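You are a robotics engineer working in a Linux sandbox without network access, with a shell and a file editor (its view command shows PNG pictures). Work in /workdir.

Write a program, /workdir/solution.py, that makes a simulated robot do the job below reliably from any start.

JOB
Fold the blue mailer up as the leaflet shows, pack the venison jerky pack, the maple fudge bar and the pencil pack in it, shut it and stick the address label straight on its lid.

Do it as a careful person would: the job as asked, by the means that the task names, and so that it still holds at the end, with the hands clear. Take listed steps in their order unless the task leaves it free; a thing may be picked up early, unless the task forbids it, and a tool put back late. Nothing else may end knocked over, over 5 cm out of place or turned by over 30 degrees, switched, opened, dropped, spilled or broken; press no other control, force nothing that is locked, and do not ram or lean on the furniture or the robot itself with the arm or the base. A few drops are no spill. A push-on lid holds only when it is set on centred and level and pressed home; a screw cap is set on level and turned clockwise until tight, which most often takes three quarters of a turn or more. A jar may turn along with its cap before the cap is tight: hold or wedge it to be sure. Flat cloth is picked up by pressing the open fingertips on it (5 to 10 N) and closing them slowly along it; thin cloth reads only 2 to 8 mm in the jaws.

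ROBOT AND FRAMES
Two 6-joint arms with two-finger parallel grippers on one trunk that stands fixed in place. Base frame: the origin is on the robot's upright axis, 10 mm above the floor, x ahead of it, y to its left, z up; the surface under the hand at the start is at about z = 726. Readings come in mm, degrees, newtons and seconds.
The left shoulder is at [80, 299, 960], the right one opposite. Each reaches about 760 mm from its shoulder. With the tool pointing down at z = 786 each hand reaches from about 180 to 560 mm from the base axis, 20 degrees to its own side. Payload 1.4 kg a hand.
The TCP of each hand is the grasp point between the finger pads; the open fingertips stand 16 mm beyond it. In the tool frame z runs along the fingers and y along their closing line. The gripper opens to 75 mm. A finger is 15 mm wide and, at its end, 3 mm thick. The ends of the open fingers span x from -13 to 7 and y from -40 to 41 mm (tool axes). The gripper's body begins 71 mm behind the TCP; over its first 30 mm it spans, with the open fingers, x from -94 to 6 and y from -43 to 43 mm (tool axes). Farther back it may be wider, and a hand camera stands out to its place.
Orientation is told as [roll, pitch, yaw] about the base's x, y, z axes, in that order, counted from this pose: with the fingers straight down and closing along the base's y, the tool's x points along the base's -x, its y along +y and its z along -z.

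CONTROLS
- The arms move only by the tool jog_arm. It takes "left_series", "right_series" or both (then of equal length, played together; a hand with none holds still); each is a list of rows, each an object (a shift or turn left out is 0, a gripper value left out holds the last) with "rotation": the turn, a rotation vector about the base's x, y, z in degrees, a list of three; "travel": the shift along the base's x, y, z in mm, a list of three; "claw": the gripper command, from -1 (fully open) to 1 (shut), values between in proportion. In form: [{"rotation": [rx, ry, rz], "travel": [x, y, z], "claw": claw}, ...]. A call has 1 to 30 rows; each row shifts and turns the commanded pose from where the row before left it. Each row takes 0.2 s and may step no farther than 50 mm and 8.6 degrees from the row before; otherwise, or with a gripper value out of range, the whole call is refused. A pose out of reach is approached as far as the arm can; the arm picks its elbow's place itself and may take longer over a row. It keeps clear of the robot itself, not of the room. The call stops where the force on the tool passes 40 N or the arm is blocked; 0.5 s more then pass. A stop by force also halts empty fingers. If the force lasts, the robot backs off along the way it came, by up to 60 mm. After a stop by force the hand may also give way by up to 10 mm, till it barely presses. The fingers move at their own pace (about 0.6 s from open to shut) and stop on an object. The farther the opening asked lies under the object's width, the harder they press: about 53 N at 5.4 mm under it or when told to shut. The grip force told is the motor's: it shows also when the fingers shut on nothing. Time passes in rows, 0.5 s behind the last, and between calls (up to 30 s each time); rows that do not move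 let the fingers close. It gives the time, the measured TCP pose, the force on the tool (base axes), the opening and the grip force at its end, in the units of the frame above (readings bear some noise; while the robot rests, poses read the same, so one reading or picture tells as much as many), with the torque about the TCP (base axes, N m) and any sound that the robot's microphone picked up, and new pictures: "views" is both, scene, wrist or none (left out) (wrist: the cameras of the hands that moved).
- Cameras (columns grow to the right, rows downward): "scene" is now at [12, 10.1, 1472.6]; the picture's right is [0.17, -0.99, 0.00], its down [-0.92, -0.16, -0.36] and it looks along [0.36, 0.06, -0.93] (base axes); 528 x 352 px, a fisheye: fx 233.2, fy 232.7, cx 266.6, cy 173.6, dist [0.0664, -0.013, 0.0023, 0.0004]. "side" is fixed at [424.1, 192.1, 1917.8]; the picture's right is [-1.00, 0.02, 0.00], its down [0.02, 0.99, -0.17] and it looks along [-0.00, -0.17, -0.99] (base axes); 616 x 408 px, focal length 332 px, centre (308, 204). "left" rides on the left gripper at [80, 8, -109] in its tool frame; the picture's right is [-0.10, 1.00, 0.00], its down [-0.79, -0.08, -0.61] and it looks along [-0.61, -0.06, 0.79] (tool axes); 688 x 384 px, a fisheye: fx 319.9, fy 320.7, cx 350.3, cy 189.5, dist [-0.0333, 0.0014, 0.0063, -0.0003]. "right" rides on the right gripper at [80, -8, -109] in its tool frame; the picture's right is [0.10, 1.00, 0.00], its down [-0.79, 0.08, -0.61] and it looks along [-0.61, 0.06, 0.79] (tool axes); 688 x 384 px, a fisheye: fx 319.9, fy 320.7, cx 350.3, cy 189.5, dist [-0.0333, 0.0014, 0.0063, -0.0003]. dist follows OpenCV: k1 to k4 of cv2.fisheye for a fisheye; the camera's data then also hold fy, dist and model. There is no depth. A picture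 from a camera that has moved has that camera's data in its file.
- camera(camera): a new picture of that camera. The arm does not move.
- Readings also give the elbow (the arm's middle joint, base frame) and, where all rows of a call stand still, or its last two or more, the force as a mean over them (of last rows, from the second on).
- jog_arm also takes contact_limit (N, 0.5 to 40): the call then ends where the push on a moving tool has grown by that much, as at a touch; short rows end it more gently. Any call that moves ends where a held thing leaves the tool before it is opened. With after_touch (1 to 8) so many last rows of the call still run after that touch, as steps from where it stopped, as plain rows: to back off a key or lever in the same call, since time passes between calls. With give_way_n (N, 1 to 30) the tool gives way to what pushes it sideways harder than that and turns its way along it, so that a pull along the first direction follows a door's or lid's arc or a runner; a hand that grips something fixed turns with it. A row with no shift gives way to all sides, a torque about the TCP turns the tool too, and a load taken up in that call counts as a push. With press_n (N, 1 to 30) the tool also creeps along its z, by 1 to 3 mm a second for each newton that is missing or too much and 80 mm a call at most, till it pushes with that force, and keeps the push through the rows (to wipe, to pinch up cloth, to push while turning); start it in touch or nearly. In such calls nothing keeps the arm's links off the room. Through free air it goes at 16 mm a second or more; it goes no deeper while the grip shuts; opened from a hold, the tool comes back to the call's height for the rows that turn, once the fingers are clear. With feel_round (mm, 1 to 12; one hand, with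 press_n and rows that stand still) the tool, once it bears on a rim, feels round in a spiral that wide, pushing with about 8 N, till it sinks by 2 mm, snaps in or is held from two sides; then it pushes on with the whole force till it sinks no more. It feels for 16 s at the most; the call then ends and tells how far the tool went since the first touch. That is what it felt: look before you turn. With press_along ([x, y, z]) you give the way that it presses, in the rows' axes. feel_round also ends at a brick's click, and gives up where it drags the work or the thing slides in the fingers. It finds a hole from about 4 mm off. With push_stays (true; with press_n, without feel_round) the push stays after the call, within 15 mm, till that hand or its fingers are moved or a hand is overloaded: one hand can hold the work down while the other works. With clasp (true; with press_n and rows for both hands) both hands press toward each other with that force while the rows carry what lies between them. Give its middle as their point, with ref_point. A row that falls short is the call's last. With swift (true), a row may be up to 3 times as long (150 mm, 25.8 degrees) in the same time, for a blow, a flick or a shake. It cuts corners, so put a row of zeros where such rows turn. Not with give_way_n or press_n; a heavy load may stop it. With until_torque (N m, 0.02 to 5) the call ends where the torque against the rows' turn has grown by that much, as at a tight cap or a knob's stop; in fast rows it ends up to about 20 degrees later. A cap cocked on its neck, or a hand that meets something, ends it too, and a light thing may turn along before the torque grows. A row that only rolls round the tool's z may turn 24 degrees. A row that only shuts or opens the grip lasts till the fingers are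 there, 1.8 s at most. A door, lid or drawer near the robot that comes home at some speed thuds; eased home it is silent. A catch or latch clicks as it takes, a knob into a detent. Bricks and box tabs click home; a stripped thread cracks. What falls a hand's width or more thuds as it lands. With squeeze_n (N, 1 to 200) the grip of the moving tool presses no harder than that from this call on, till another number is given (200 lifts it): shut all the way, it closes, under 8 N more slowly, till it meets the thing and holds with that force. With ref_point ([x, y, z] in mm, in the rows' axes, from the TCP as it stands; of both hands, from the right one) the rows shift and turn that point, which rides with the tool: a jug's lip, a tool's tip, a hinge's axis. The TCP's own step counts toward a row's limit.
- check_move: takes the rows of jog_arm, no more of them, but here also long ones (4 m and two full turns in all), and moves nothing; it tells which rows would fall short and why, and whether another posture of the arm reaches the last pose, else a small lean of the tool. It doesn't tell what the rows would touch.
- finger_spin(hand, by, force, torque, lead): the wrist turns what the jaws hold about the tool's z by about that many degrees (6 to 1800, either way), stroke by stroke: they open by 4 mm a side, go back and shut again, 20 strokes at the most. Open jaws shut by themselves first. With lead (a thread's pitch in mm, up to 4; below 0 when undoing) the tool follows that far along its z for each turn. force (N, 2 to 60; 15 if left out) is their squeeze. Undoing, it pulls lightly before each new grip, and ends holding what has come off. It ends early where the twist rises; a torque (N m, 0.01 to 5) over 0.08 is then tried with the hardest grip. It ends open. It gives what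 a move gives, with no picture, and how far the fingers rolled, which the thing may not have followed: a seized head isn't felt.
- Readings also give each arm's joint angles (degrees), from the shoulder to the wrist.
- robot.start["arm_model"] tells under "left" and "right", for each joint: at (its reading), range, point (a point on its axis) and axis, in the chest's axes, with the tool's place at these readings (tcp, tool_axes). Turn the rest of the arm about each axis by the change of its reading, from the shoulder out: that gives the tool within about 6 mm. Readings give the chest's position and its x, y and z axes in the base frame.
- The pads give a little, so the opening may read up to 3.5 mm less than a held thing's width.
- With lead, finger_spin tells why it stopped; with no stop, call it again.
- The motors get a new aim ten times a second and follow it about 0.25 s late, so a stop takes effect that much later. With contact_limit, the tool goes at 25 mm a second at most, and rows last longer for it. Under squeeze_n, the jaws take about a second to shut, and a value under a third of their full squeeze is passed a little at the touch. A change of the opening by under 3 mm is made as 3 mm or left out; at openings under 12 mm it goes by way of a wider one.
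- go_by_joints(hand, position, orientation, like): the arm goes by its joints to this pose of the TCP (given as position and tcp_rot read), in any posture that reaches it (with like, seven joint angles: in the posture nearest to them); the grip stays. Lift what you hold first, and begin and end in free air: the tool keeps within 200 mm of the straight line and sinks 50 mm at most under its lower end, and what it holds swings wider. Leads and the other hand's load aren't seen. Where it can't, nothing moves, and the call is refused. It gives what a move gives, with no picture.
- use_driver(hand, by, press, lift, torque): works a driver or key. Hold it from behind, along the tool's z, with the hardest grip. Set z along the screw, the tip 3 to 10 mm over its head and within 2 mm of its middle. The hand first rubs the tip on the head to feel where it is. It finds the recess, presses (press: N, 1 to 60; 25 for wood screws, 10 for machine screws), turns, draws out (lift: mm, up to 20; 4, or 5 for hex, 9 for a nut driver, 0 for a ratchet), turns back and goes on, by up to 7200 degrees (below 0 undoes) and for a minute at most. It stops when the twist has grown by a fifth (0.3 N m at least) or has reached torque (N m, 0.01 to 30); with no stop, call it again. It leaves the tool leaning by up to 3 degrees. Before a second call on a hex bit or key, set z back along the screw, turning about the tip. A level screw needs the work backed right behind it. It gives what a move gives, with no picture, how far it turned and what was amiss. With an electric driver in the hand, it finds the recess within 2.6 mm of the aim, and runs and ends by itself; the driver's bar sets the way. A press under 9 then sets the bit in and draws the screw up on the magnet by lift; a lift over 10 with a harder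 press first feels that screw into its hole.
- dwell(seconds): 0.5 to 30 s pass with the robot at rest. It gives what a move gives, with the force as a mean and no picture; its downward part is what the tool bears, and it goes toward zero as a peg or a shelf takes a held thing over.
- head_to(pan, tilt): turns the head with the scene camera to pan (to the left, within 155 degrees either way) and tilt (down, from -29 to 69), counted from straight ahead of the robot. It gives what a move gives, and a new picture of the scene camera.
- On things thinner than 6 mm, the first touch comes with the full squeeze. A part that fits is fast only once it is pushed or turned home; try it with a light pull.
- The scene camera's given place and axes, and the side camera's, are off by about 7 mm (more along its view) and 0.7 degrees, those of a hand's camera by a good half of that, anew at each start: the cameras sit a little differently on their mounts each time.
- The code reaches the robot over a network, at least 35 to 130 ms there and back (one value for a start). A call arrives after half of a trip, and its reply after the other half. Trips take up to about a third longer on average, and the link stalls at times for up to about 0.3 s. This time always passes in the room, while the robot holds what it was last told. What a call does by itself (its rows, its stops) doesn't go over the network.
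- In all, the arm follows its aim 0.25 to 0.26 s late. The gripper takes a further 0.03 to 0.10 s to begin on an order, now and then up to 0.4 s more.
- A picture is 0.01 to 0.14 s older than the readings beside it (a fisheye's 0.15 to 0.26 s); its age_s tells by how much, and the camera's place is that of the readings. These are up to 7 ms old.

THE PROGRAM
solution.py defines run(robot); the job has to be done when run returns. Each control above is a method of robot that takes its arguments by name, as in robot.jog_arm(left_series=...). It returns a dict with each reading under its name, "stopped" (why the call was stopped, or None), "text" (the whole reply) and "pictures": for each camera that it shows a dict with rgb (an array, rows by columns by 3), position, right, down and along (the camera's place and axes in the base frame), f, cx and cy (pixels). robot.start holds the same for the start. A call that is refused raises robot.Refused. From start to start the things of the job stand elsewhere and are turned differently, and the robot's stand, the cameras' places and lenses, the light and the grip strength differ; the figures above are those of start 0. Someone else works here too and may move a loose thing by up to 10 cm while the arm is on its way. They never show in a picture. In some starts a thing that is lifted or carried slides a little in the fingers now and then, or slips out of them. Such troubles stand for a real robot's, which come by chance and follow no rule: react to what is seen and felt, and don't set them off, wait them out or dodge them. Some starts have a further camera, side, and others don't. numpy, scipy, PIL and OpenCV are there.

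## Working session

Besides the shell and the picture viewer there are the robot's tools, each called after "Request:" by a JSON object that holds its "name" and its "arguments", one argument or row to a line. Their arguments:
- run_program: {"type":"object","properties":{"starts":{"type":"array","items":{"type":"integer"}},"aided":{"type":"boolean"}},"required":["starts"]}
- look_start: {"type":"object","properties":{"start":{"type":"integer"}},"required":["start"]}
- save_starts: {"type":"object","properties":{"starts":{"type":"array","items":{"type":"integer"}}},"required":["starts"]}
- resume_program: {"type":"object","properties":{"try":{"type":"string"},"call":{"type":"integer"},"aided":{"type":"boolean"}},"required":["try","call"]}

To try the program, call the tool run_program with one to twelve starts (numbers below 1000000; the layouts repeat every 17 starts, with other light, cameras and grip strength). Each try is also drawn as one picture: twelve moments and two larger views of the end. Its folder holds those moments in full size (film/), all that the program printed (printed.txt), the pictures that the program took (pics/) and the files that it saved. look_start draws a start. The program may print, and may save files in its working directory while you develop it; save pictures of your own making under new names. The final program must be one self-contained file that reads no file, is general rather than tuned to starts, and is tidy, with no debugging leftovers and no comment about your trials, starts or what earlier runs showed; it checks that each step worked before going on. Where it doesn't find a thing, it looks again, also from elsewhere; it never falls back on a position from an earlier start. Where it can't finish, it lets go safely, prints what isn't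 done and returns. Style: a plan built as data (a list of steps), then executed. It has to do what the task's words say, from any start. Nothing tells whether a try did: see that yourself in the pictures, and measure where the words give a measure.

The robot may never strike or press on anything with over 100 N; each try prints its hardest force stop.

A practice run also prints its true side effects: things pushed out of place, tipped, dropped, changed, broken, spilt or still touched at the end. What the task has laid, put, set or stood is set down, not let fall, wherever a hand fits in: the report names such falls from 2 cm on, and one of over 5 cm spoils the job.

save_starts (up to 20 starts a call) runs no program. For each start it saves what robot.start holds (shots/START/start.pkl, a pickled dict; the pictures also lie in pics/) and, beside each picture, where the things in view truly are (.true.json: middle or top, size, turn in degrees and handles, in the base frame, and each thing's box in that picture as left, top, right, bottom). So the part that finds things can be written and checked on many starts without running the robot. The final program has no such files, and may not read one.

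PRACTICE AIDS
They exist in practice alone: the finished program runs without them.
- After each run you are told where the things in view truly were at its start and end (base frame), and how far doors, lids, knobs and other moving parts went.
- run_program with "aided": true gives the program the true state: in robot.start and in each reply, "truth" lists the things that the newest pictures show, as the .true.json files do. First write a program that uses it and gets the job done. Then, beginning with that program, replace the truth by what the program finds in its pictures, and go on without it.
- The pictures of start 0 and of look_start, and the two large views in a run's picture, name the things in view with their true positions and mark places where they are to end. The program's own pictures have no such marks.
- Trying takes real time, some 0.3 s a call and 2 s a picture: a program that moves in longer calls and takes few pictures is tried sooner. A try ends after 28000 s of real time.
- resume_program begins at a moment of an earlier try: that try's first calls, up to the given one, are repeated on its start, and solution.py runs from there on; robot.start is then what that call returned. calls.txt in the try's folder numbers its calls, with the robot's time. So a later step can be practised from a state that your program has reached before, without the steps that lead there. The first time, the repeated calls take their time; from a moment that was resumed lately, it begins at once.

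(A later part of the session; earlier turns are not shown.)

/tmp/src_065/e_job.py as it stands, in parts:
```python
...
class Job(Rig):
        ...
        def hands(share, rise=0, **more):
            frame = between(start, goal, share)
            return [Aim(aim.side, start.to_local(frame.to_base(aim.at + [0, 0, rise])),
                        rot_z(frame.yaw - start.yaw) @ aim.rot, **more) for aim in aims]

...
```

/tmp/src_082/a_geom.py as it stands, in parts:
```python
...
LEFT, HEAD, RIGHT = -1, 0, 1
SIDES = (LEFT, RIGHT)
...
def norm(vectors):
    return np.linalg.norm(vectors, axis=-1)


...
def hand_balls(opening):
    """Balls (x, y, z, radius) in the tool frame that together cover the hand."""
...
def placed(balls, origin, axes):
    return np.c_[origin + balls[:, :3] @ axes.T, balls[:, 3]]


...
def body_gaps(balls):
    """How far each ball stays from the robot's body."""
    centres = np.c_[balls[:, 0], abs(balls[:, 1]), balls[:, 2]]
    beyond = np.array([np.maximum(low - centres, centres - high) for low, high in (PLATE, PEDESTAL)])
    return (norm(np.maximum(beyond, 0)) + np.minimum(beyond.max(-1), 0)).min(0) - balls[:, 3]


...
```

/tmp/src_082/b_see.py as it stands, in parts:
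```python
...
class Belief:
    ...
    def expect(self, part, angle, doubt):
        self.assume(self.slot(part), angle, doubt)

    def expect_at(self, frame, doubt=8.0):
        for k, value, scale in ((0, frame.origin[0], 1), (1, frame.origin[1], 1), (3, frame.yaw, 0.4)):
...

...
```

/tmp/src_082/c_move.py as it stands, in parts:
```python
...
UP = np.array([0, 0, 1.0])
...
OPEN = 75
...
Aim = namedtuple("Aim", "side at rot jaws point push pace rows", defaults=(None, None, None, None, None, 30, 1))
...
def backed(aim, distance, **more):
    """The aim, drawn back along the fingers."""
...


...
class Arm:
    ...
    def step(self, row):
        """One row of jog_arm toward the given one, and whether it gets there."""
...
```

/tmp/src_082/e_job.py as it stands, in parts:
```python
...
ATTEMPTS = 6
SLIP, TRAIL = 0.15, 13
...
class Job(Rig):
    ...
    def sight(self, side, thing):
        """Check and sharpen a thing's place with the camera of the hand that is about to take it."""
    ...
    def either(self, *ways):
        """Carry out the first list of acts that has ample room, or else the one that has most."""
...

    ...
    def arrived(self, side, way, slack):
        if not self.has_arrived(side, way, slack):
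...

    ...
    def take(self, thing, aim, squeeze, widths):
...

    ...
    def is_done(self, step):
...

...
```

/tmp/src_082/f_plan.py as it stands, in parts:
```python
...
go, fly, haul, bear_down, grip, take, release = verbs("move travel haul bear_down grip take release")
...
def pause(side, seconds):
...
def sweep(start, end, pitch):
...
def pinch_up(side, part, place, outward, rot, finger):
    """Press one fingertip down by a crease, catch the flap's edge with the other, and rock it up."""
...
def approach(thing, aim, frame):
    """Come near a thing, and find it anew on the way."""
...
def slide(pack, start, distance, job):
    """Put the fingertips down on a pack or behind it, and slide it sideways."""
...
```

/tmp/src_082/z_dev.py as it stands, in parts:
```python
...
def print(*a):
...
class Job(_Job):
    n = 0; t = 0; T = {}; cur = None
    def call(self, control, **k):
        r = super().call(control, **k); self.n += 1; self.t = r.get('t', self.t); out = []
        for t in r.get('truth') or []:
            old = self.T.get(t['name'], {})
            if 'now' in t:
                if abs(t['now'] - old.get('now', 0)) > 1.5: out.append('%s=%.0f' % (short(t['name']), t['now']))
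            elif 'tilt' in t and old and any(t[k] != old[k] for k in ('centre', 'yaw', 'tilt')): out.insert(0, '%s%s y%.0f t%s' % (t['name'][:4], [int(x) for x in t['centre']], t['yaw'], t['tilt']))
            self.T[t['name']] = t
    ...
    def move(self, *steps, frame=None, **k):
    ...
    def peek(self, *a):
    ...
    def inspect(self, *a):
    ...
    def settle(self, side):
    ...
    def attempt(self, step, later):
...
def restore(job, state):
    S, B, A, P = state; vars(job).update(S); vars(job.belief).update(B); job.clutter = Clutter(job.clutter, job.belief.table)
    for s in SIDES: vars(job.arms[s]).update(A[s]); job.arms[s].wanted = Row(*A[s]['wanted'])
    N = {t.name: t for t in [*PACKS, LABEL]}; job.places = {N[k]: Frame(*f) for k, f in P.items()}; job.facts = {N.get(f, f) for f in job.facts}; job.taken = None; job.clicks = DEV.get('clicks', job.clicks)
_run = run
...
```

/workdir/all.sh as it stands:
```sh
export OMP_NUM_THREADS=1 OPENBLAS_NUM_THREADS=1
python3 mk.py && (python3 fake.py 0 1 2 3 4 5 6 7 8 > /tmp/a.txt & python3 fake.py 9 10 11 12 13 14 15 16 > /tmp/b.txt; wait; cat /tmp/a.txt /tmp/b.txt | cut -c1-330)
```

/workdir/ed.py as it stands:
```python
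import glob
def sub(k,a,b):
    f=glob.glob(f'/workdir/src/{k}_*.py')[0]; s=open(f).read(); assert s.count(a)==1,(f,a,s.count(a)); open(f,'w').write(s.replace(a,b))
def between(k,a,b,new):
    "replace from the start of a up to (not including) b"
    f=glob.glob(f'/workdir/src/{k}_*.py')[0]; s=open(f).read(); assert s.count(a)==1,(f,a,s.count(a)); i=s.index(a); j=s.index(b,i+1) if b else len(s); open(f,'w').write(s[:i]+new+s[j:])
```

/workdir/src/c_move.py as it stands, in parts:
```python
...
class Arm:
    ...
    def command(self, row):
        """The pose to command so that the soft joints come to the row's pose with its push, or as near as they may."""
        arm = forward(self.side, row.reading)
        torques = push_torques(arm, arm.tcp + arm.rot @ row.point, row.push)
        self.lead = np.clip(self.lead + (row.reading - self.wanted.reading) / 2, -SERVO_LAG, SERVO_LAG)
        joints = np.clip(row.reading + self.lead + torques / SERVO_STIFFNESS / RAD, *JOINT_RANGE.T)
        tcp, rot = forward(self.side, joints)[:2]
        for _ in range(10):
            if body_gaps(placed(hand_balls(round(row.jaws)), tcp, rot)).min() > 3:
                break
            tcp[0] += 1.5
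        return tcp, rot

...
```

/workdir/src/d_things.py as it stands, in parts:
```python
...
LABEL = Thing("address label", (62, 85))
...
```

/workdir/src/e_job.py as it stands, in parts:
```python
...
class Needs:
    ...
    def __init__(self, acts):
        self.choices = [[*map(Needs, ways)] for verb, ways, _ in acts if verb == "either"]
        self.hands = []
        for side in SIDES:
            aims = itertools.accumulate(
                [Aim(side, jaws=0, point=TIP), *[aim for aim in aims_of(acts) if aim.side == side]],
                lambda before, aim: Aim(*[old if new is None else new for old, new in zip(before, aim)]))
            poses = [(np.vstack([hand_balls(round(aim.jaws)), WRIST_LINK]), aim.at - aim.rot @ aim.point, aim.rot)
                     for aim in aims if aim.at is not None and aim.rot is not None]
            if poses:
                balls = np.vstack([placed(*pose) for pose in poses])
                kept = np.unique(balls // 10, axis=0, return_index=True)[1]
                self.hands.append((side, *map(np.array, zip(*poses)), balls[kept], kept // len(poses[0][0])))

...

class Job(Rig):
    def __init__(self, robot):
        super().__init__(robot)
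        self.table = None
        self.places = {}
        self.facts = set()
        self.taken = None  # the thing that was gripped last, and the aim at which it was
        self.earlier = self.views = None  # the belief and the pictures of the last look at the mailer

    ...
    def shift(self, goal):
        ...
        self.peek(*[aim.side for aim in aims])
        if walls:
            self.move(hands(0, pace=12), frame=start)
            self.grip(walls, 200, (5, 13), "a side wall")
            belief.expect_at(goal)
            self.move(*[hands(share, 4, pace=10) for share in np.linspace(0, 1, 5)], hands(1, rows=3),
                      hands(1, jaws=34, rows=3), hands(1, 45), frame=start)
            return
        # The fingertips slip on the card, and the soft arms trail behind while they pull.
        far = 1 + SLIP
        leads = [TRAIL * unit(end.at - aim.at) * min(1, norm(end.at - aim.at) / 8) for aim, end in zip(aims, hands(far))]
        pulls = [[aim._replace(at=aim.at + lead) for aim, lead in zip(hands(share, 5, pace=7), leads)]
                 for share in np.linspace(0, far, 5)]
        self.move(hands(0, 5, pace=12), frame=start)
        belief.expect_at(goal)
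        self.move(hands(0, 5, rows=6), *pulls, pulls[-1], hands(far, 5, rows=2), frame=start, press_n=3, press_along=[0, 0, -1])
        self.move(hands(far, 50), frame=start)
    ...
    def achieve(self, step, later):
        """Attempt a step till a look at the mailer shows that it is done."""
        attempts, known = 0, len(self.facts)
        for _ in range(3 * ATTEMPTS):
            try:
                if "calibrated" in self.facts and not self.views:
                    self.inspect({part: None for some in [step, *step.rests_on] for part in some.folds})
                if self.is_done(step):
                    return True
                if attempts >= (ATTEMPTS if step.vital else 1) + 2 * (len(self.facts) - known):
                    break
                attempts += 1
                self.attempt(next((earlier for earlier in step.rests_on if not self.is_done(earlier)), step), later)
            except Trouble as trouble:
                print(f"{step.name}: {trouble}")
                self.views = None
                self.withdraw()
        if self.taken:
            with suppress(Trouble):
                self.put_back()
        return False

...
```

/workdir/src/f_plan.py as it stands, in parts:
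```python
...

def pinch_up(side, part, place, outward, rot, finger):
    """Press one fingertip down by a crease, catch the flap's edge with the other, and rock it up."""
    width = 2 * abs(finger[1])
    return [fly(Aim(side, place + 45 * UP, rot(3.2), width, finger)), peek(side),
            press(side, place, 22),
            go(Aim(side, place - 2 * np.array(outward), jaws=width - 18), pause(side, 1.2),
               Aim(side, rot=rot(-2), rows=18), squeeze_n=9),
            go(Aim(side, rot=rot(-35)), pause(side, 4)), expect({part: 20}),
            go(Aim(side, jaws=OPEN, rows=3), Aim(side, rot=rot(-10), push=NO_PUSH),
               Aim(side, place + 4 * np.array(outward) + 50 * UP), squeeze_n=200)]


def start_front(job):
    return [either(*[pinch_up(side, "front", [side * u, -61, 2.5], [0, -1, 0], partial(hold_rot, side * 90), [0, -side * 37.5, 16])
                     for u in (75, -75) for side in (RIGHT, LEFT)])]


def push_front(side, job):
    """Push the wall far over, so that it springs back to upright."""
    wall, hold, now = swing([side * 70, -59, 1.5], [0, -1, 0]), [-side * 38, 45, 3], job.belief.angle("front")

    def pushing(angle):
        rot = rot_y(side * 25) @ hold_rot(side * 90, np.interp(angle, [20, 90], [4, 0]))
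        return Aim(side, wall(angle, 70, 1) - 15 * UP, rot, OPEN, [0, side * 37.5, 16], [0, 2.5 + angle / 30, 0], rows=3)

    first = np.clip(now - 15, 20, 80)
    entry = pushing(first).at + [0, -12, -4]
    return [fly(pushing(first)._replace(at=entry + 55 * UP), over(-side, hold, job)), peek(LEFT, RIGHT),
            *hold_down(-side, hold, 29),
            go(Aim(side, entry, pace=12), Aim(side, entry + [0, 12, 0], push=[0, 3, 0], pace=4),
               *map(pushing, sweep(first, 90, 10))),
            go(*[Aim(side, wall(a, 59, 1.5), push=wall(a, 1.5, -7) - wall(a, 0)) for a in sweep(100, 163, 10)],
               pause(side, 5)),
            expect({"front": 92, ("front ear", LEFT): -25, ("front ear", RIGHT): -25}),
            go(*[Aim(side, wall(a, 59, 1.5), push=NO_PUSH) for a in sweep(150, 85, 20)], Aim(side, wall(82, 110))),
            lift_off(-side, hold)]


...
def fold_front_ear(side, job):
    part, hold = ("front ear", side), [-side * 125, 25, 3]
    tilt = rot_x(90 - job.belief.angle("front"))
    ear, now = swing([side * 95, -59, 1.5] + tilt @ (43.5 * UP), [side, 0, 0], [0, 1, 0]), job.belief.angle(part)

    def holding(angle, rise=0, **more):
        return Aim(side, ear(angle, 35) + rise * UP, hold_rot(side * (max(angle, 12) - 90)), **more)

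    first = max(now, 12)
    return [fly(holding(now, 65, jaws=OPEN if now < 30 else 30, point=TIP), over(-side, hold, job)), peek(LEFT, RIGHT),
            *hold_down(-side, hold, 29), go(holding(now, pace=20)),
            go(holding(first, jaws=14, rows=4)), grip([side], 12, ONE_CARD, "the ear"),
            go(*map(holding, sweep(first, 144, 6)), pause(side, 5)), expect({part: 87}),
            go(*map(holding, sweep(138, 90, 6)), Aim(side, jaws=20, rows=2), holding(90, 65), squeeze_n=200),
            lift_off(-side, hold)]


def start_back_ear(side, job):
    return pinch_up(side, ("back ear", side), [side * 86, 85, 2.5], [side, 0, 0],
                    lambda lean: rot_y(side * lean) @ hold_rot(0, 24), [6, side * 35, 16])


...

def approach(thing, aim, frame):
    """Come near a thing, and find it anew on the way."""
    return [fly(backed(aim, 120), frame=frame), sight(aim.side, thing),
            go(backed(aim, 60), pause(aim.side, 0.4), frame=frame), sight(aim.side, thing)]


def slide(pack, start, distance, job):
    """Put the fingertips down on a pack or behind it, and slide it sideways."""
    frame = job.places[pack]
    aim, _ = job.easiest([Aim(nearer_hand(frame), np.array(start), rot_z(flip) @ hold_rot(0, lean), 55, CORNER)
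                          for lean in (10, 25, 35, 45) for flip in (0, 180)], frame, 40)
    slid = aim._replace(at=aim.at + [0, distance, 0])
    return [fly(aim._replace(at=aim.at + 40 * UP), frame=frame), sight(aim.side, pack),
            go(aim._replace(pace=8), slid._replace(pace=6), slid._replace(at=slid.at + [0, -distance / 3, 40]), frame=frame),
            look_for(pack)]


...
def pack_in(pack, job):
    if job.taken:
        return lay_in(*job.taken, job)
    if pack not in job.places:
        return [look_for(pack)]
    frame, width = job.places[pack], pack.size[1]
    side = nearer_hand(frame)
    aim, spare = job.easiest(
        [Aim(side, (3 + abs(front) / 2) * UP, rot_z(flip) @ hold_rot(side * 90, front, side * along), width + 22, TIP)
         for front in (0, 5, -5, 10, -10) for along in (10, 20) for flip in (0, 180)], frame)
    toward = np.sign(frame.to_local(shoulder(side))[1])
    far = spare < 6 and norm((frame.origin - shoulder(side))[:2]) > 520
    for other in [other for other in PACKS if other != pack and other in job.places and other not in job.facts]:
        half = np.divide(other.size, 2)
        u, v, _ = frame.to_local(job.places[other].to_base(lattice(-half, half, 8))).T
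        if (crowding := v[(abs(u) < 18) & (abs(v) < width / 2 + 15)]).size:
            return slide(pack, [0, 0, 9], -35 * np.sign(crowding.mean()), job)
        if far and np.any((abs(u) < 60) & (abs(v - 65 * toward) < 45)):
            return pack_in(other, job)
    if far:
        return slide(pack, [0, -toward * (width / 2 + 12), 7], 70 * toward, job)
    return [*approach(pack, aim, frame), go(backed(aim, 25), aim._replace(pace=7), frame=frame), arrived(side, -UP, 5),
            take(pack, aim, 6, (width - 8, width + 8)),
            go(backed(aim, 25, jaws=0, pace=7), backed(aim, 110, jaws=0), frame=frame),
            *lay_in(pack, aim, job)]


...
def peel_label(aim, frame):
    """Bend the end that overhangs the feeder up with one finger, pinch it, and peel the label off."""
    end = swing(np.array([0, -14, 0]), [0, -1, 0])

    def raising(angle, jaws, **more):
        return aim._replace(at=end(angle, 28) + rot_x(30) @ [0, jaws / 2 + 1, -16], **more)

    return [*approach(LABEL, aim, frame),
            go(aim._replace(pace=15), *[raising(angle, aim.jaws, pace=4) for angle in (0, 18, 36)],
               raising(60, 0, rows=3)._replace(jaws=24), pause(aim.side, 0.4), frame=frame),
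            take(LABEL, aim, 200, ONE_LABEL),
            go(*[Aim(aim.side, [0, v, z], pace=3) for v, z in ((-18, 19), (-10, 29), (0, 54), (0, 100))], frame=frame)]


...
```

```bash
cd /workdir && cat > /tmp/e1.py <<'E'
from ed import *
between('e','''        # The fingertips slip on the card''','''        for side in SIDES:
            self.settle(side)''','''        ways = [slipping(way) for way in zip(*[hands(share, 5, pace=7) for share in np.linspace(0, 1 + SLIP, 5)])]
        self.move(hands(0, 5, pace=12), frame=start)
        belief.expect_at(goal)
        self.move(hands(0, 5, rows=6), *zip(*ways), frame=start, press_n=3, press_along=[0, 0, -1])
        self.move([Aim(way[-1].side, way[-1].at + 45 * UP) for way in ways], frame=start)
''')
sub('e','''class Job(Rig):''','''def slipping(aims):
    """The aims for a fingertip that is to drag the card along the given ones.
    It slips more when it pushes than when it pulls, and the soft arm trails behind."""
    places = np.array([aim.at for aim in aims])
    places[1:, 1] += 2 * SLIP * np.maximum(np.diff(places[:, 1]), 0).cumsum()
    lead = TRAIL * (places[-1] - places[0]) / max(8, norm(places[-1] - places[0]))
    led = [aim._replace(at=place + lead) for aim, place in zip(aims, places)]
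    return [*led, led[-1], aims[-1]._replace(at=places[-1], rows=2)]


class Job(Rig):''')
sub('c','body_gaps(placed(hand_balls(round(row.jaws)), tcp, rot))','body_gaps(placed(hand_balls(round(max(row.jaws, self.opening))), tcp, rot))')
sub('f','part, hold = ("front ear", side), [-side * 125, 25, 3]','part, hold = ("front ear", side), [-side * 82, 95, 3]')
sub('f','jaws=OPEN if now < 30 else 30','jaws=56 if now < 30 else 30')
sub('f','for a in sweep(100, 163, 10)]','for a in sweep(100, 155, 10)]')
sub('f','expect({"front": 92, ("front ear", LEFT): -25, ("front ear", RIGHT): -25})','expect({"front": 89, ("front ear", LEFT): -18, ("front ear", RIGHT): -18})')
sub('f','''def pinch_up(side, part, place, outward, rot, finger):
    """Press one fingertip down by a crease, catch the flap's edge with the other, and rock it up."""
    width = 2 * abs(finger[1])
    return [fly(Aim(side, place + 45 * UP, rot(3.2), width, finger)), peek(side),''','''def pinch_up(side, part, place, outward, rot, finger, job):
    """Press one fingertip down by a crease, catch the flap's edge with the other, and rock it up."""
    width, lean = 2 * abs(finger[1]), (3.4, 4.8, 2.4)[job.attempts % 3]
    return [fly(Aim(side, place + 45 * UP, rot(lean), width, finger)), peek(side),''')
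sub('f','''    return [either(*[pinch_up(side, "front", [side * u, -61, 2.5], [0, -1, 0], partial(hold_rot, side * 90), [0, -side * 37.5, 16])
                     for u in (75, -75) for side in (RIGHT, LEFT)])]''','''    return [either(*[pinch_up(side, "front", [side * u, -61, 2.5], [0, -1, 0], partial(hold_rot, side * 90),
                              [0, -side * 37.5, 16], job) for u in (75, -75) for side in (RIGHT, LEFT)])]''')
sub('f','[6, side * 35, 16])','[6, side * 35, 16], job)')
between('f','def approach(thing','def slide(','''def approach(thing, aim, frame, nearest):
    """Come near a thing, and find it anew on the way."""
    return [fly(backed(aim, 120), frame=frame), sight(aim.side, thing),
            go(backed(aim, nearest), pause(aim.side, 0.4), frame=frame), sight(aim.side, thing)]


''')
sub('f','''[*approach(pack, aim, frame), go(backed(aim, 25), aim._replace(pace=7), frame=frame), arrived(side, -UP, 5),
            take(''','''[*approach(pack, aim, frame, 30), go(backed(aim, 25, rows=2), aim._replace(pace=7), frame=frame),
            arrived(side, -UP, 5), take(''')
sub('f','approach(LABEL, aim, frame)','approach(LABEL, aim, frame, 60)')
between('e','''        attempts, known = 0, len(self.facts)''','''            except Trouble as trouble:''','''        self.attempts, known = -1, len(self.facts)
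        for _ in range(3 * ATTEMPTS):
            try:
                if "calibrated" in self.facts and not self.views:
                    self.inspect({part: None for some in [step, *step.rests_on] for part in some.folds})
                if self.is_done(step):
                    return True
                self.attempts += 1
                if self.attempts >= (ATTEMPTS if step.vital else 1) + 2 * (len(self.facts) - known):
                    break
                self.attempt(next((earlier for earlier in step.rests_on if not self.is_done(earlier)), step), later)
''')
sub('e','''        self.facts = set()
''','''        self.facts = set()
        self.attempts = 0  # at the present step, before the present one
''')
E
PYTHONPATH=. python3 /tmp/e1.py; sed -i 's/    n = 0; t = 0; T = {}; cur = None/    n = 0; t = 0; T = {}; cur = None; attempts = 0/; s/job.taken = None; job.clicks/job.taken = None; job.attempts = 0; job.clicks/' src/z_dev.py;  bash all.sh | grep -v "Not done" | uniq | sed -E 's/ calls.*cpu//; s/ <(9|11) 1[0-9]>//g; s/ (9|11|16|21):\([^)]*\)//g'
```

```text
0 25  3:(368,53,-83)
1 33  3:(342,-96,-101)
2 42  1:(361,-116,-103) 7:(356,-58,-78)
3 25  3:(375,26,-87)
4 15  13:(0,0,PULL)
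5 25  4:(354,10,-90)
6 31  1:(447,-47,-107) 3:(403,-21,-94) <16 18>
7 31  3:(355,-64,-97)
8 43  3:(375,-100,-104) 7:(334,-76,-90)
9 26  4:(396,-26,-92) 15:(0,0,PULL)
10 36  1:(399,-24,-93)
11 18 
12 54  1:(312,-121,-120) 3:(284,-130,-78) 4:(300,-113,-116)
13 36  1:(371,-104,-101) 7:(337,-73,-86)
14 28  4:(374,-48,-96)
15 15  15:(0,0,PULL)
16 44  1:(338,-43,-59) 4:(327,-29,-97)
```

```bash
cd /workdir && python3 mk.py tries=5 && python3 -c "print([n%17 for n in (80,97,84,68,69,70,71,81,82,83)])"
```

```text
[12, 12, 16, 0, 1, 2, 3, 13, 14, 15]
```

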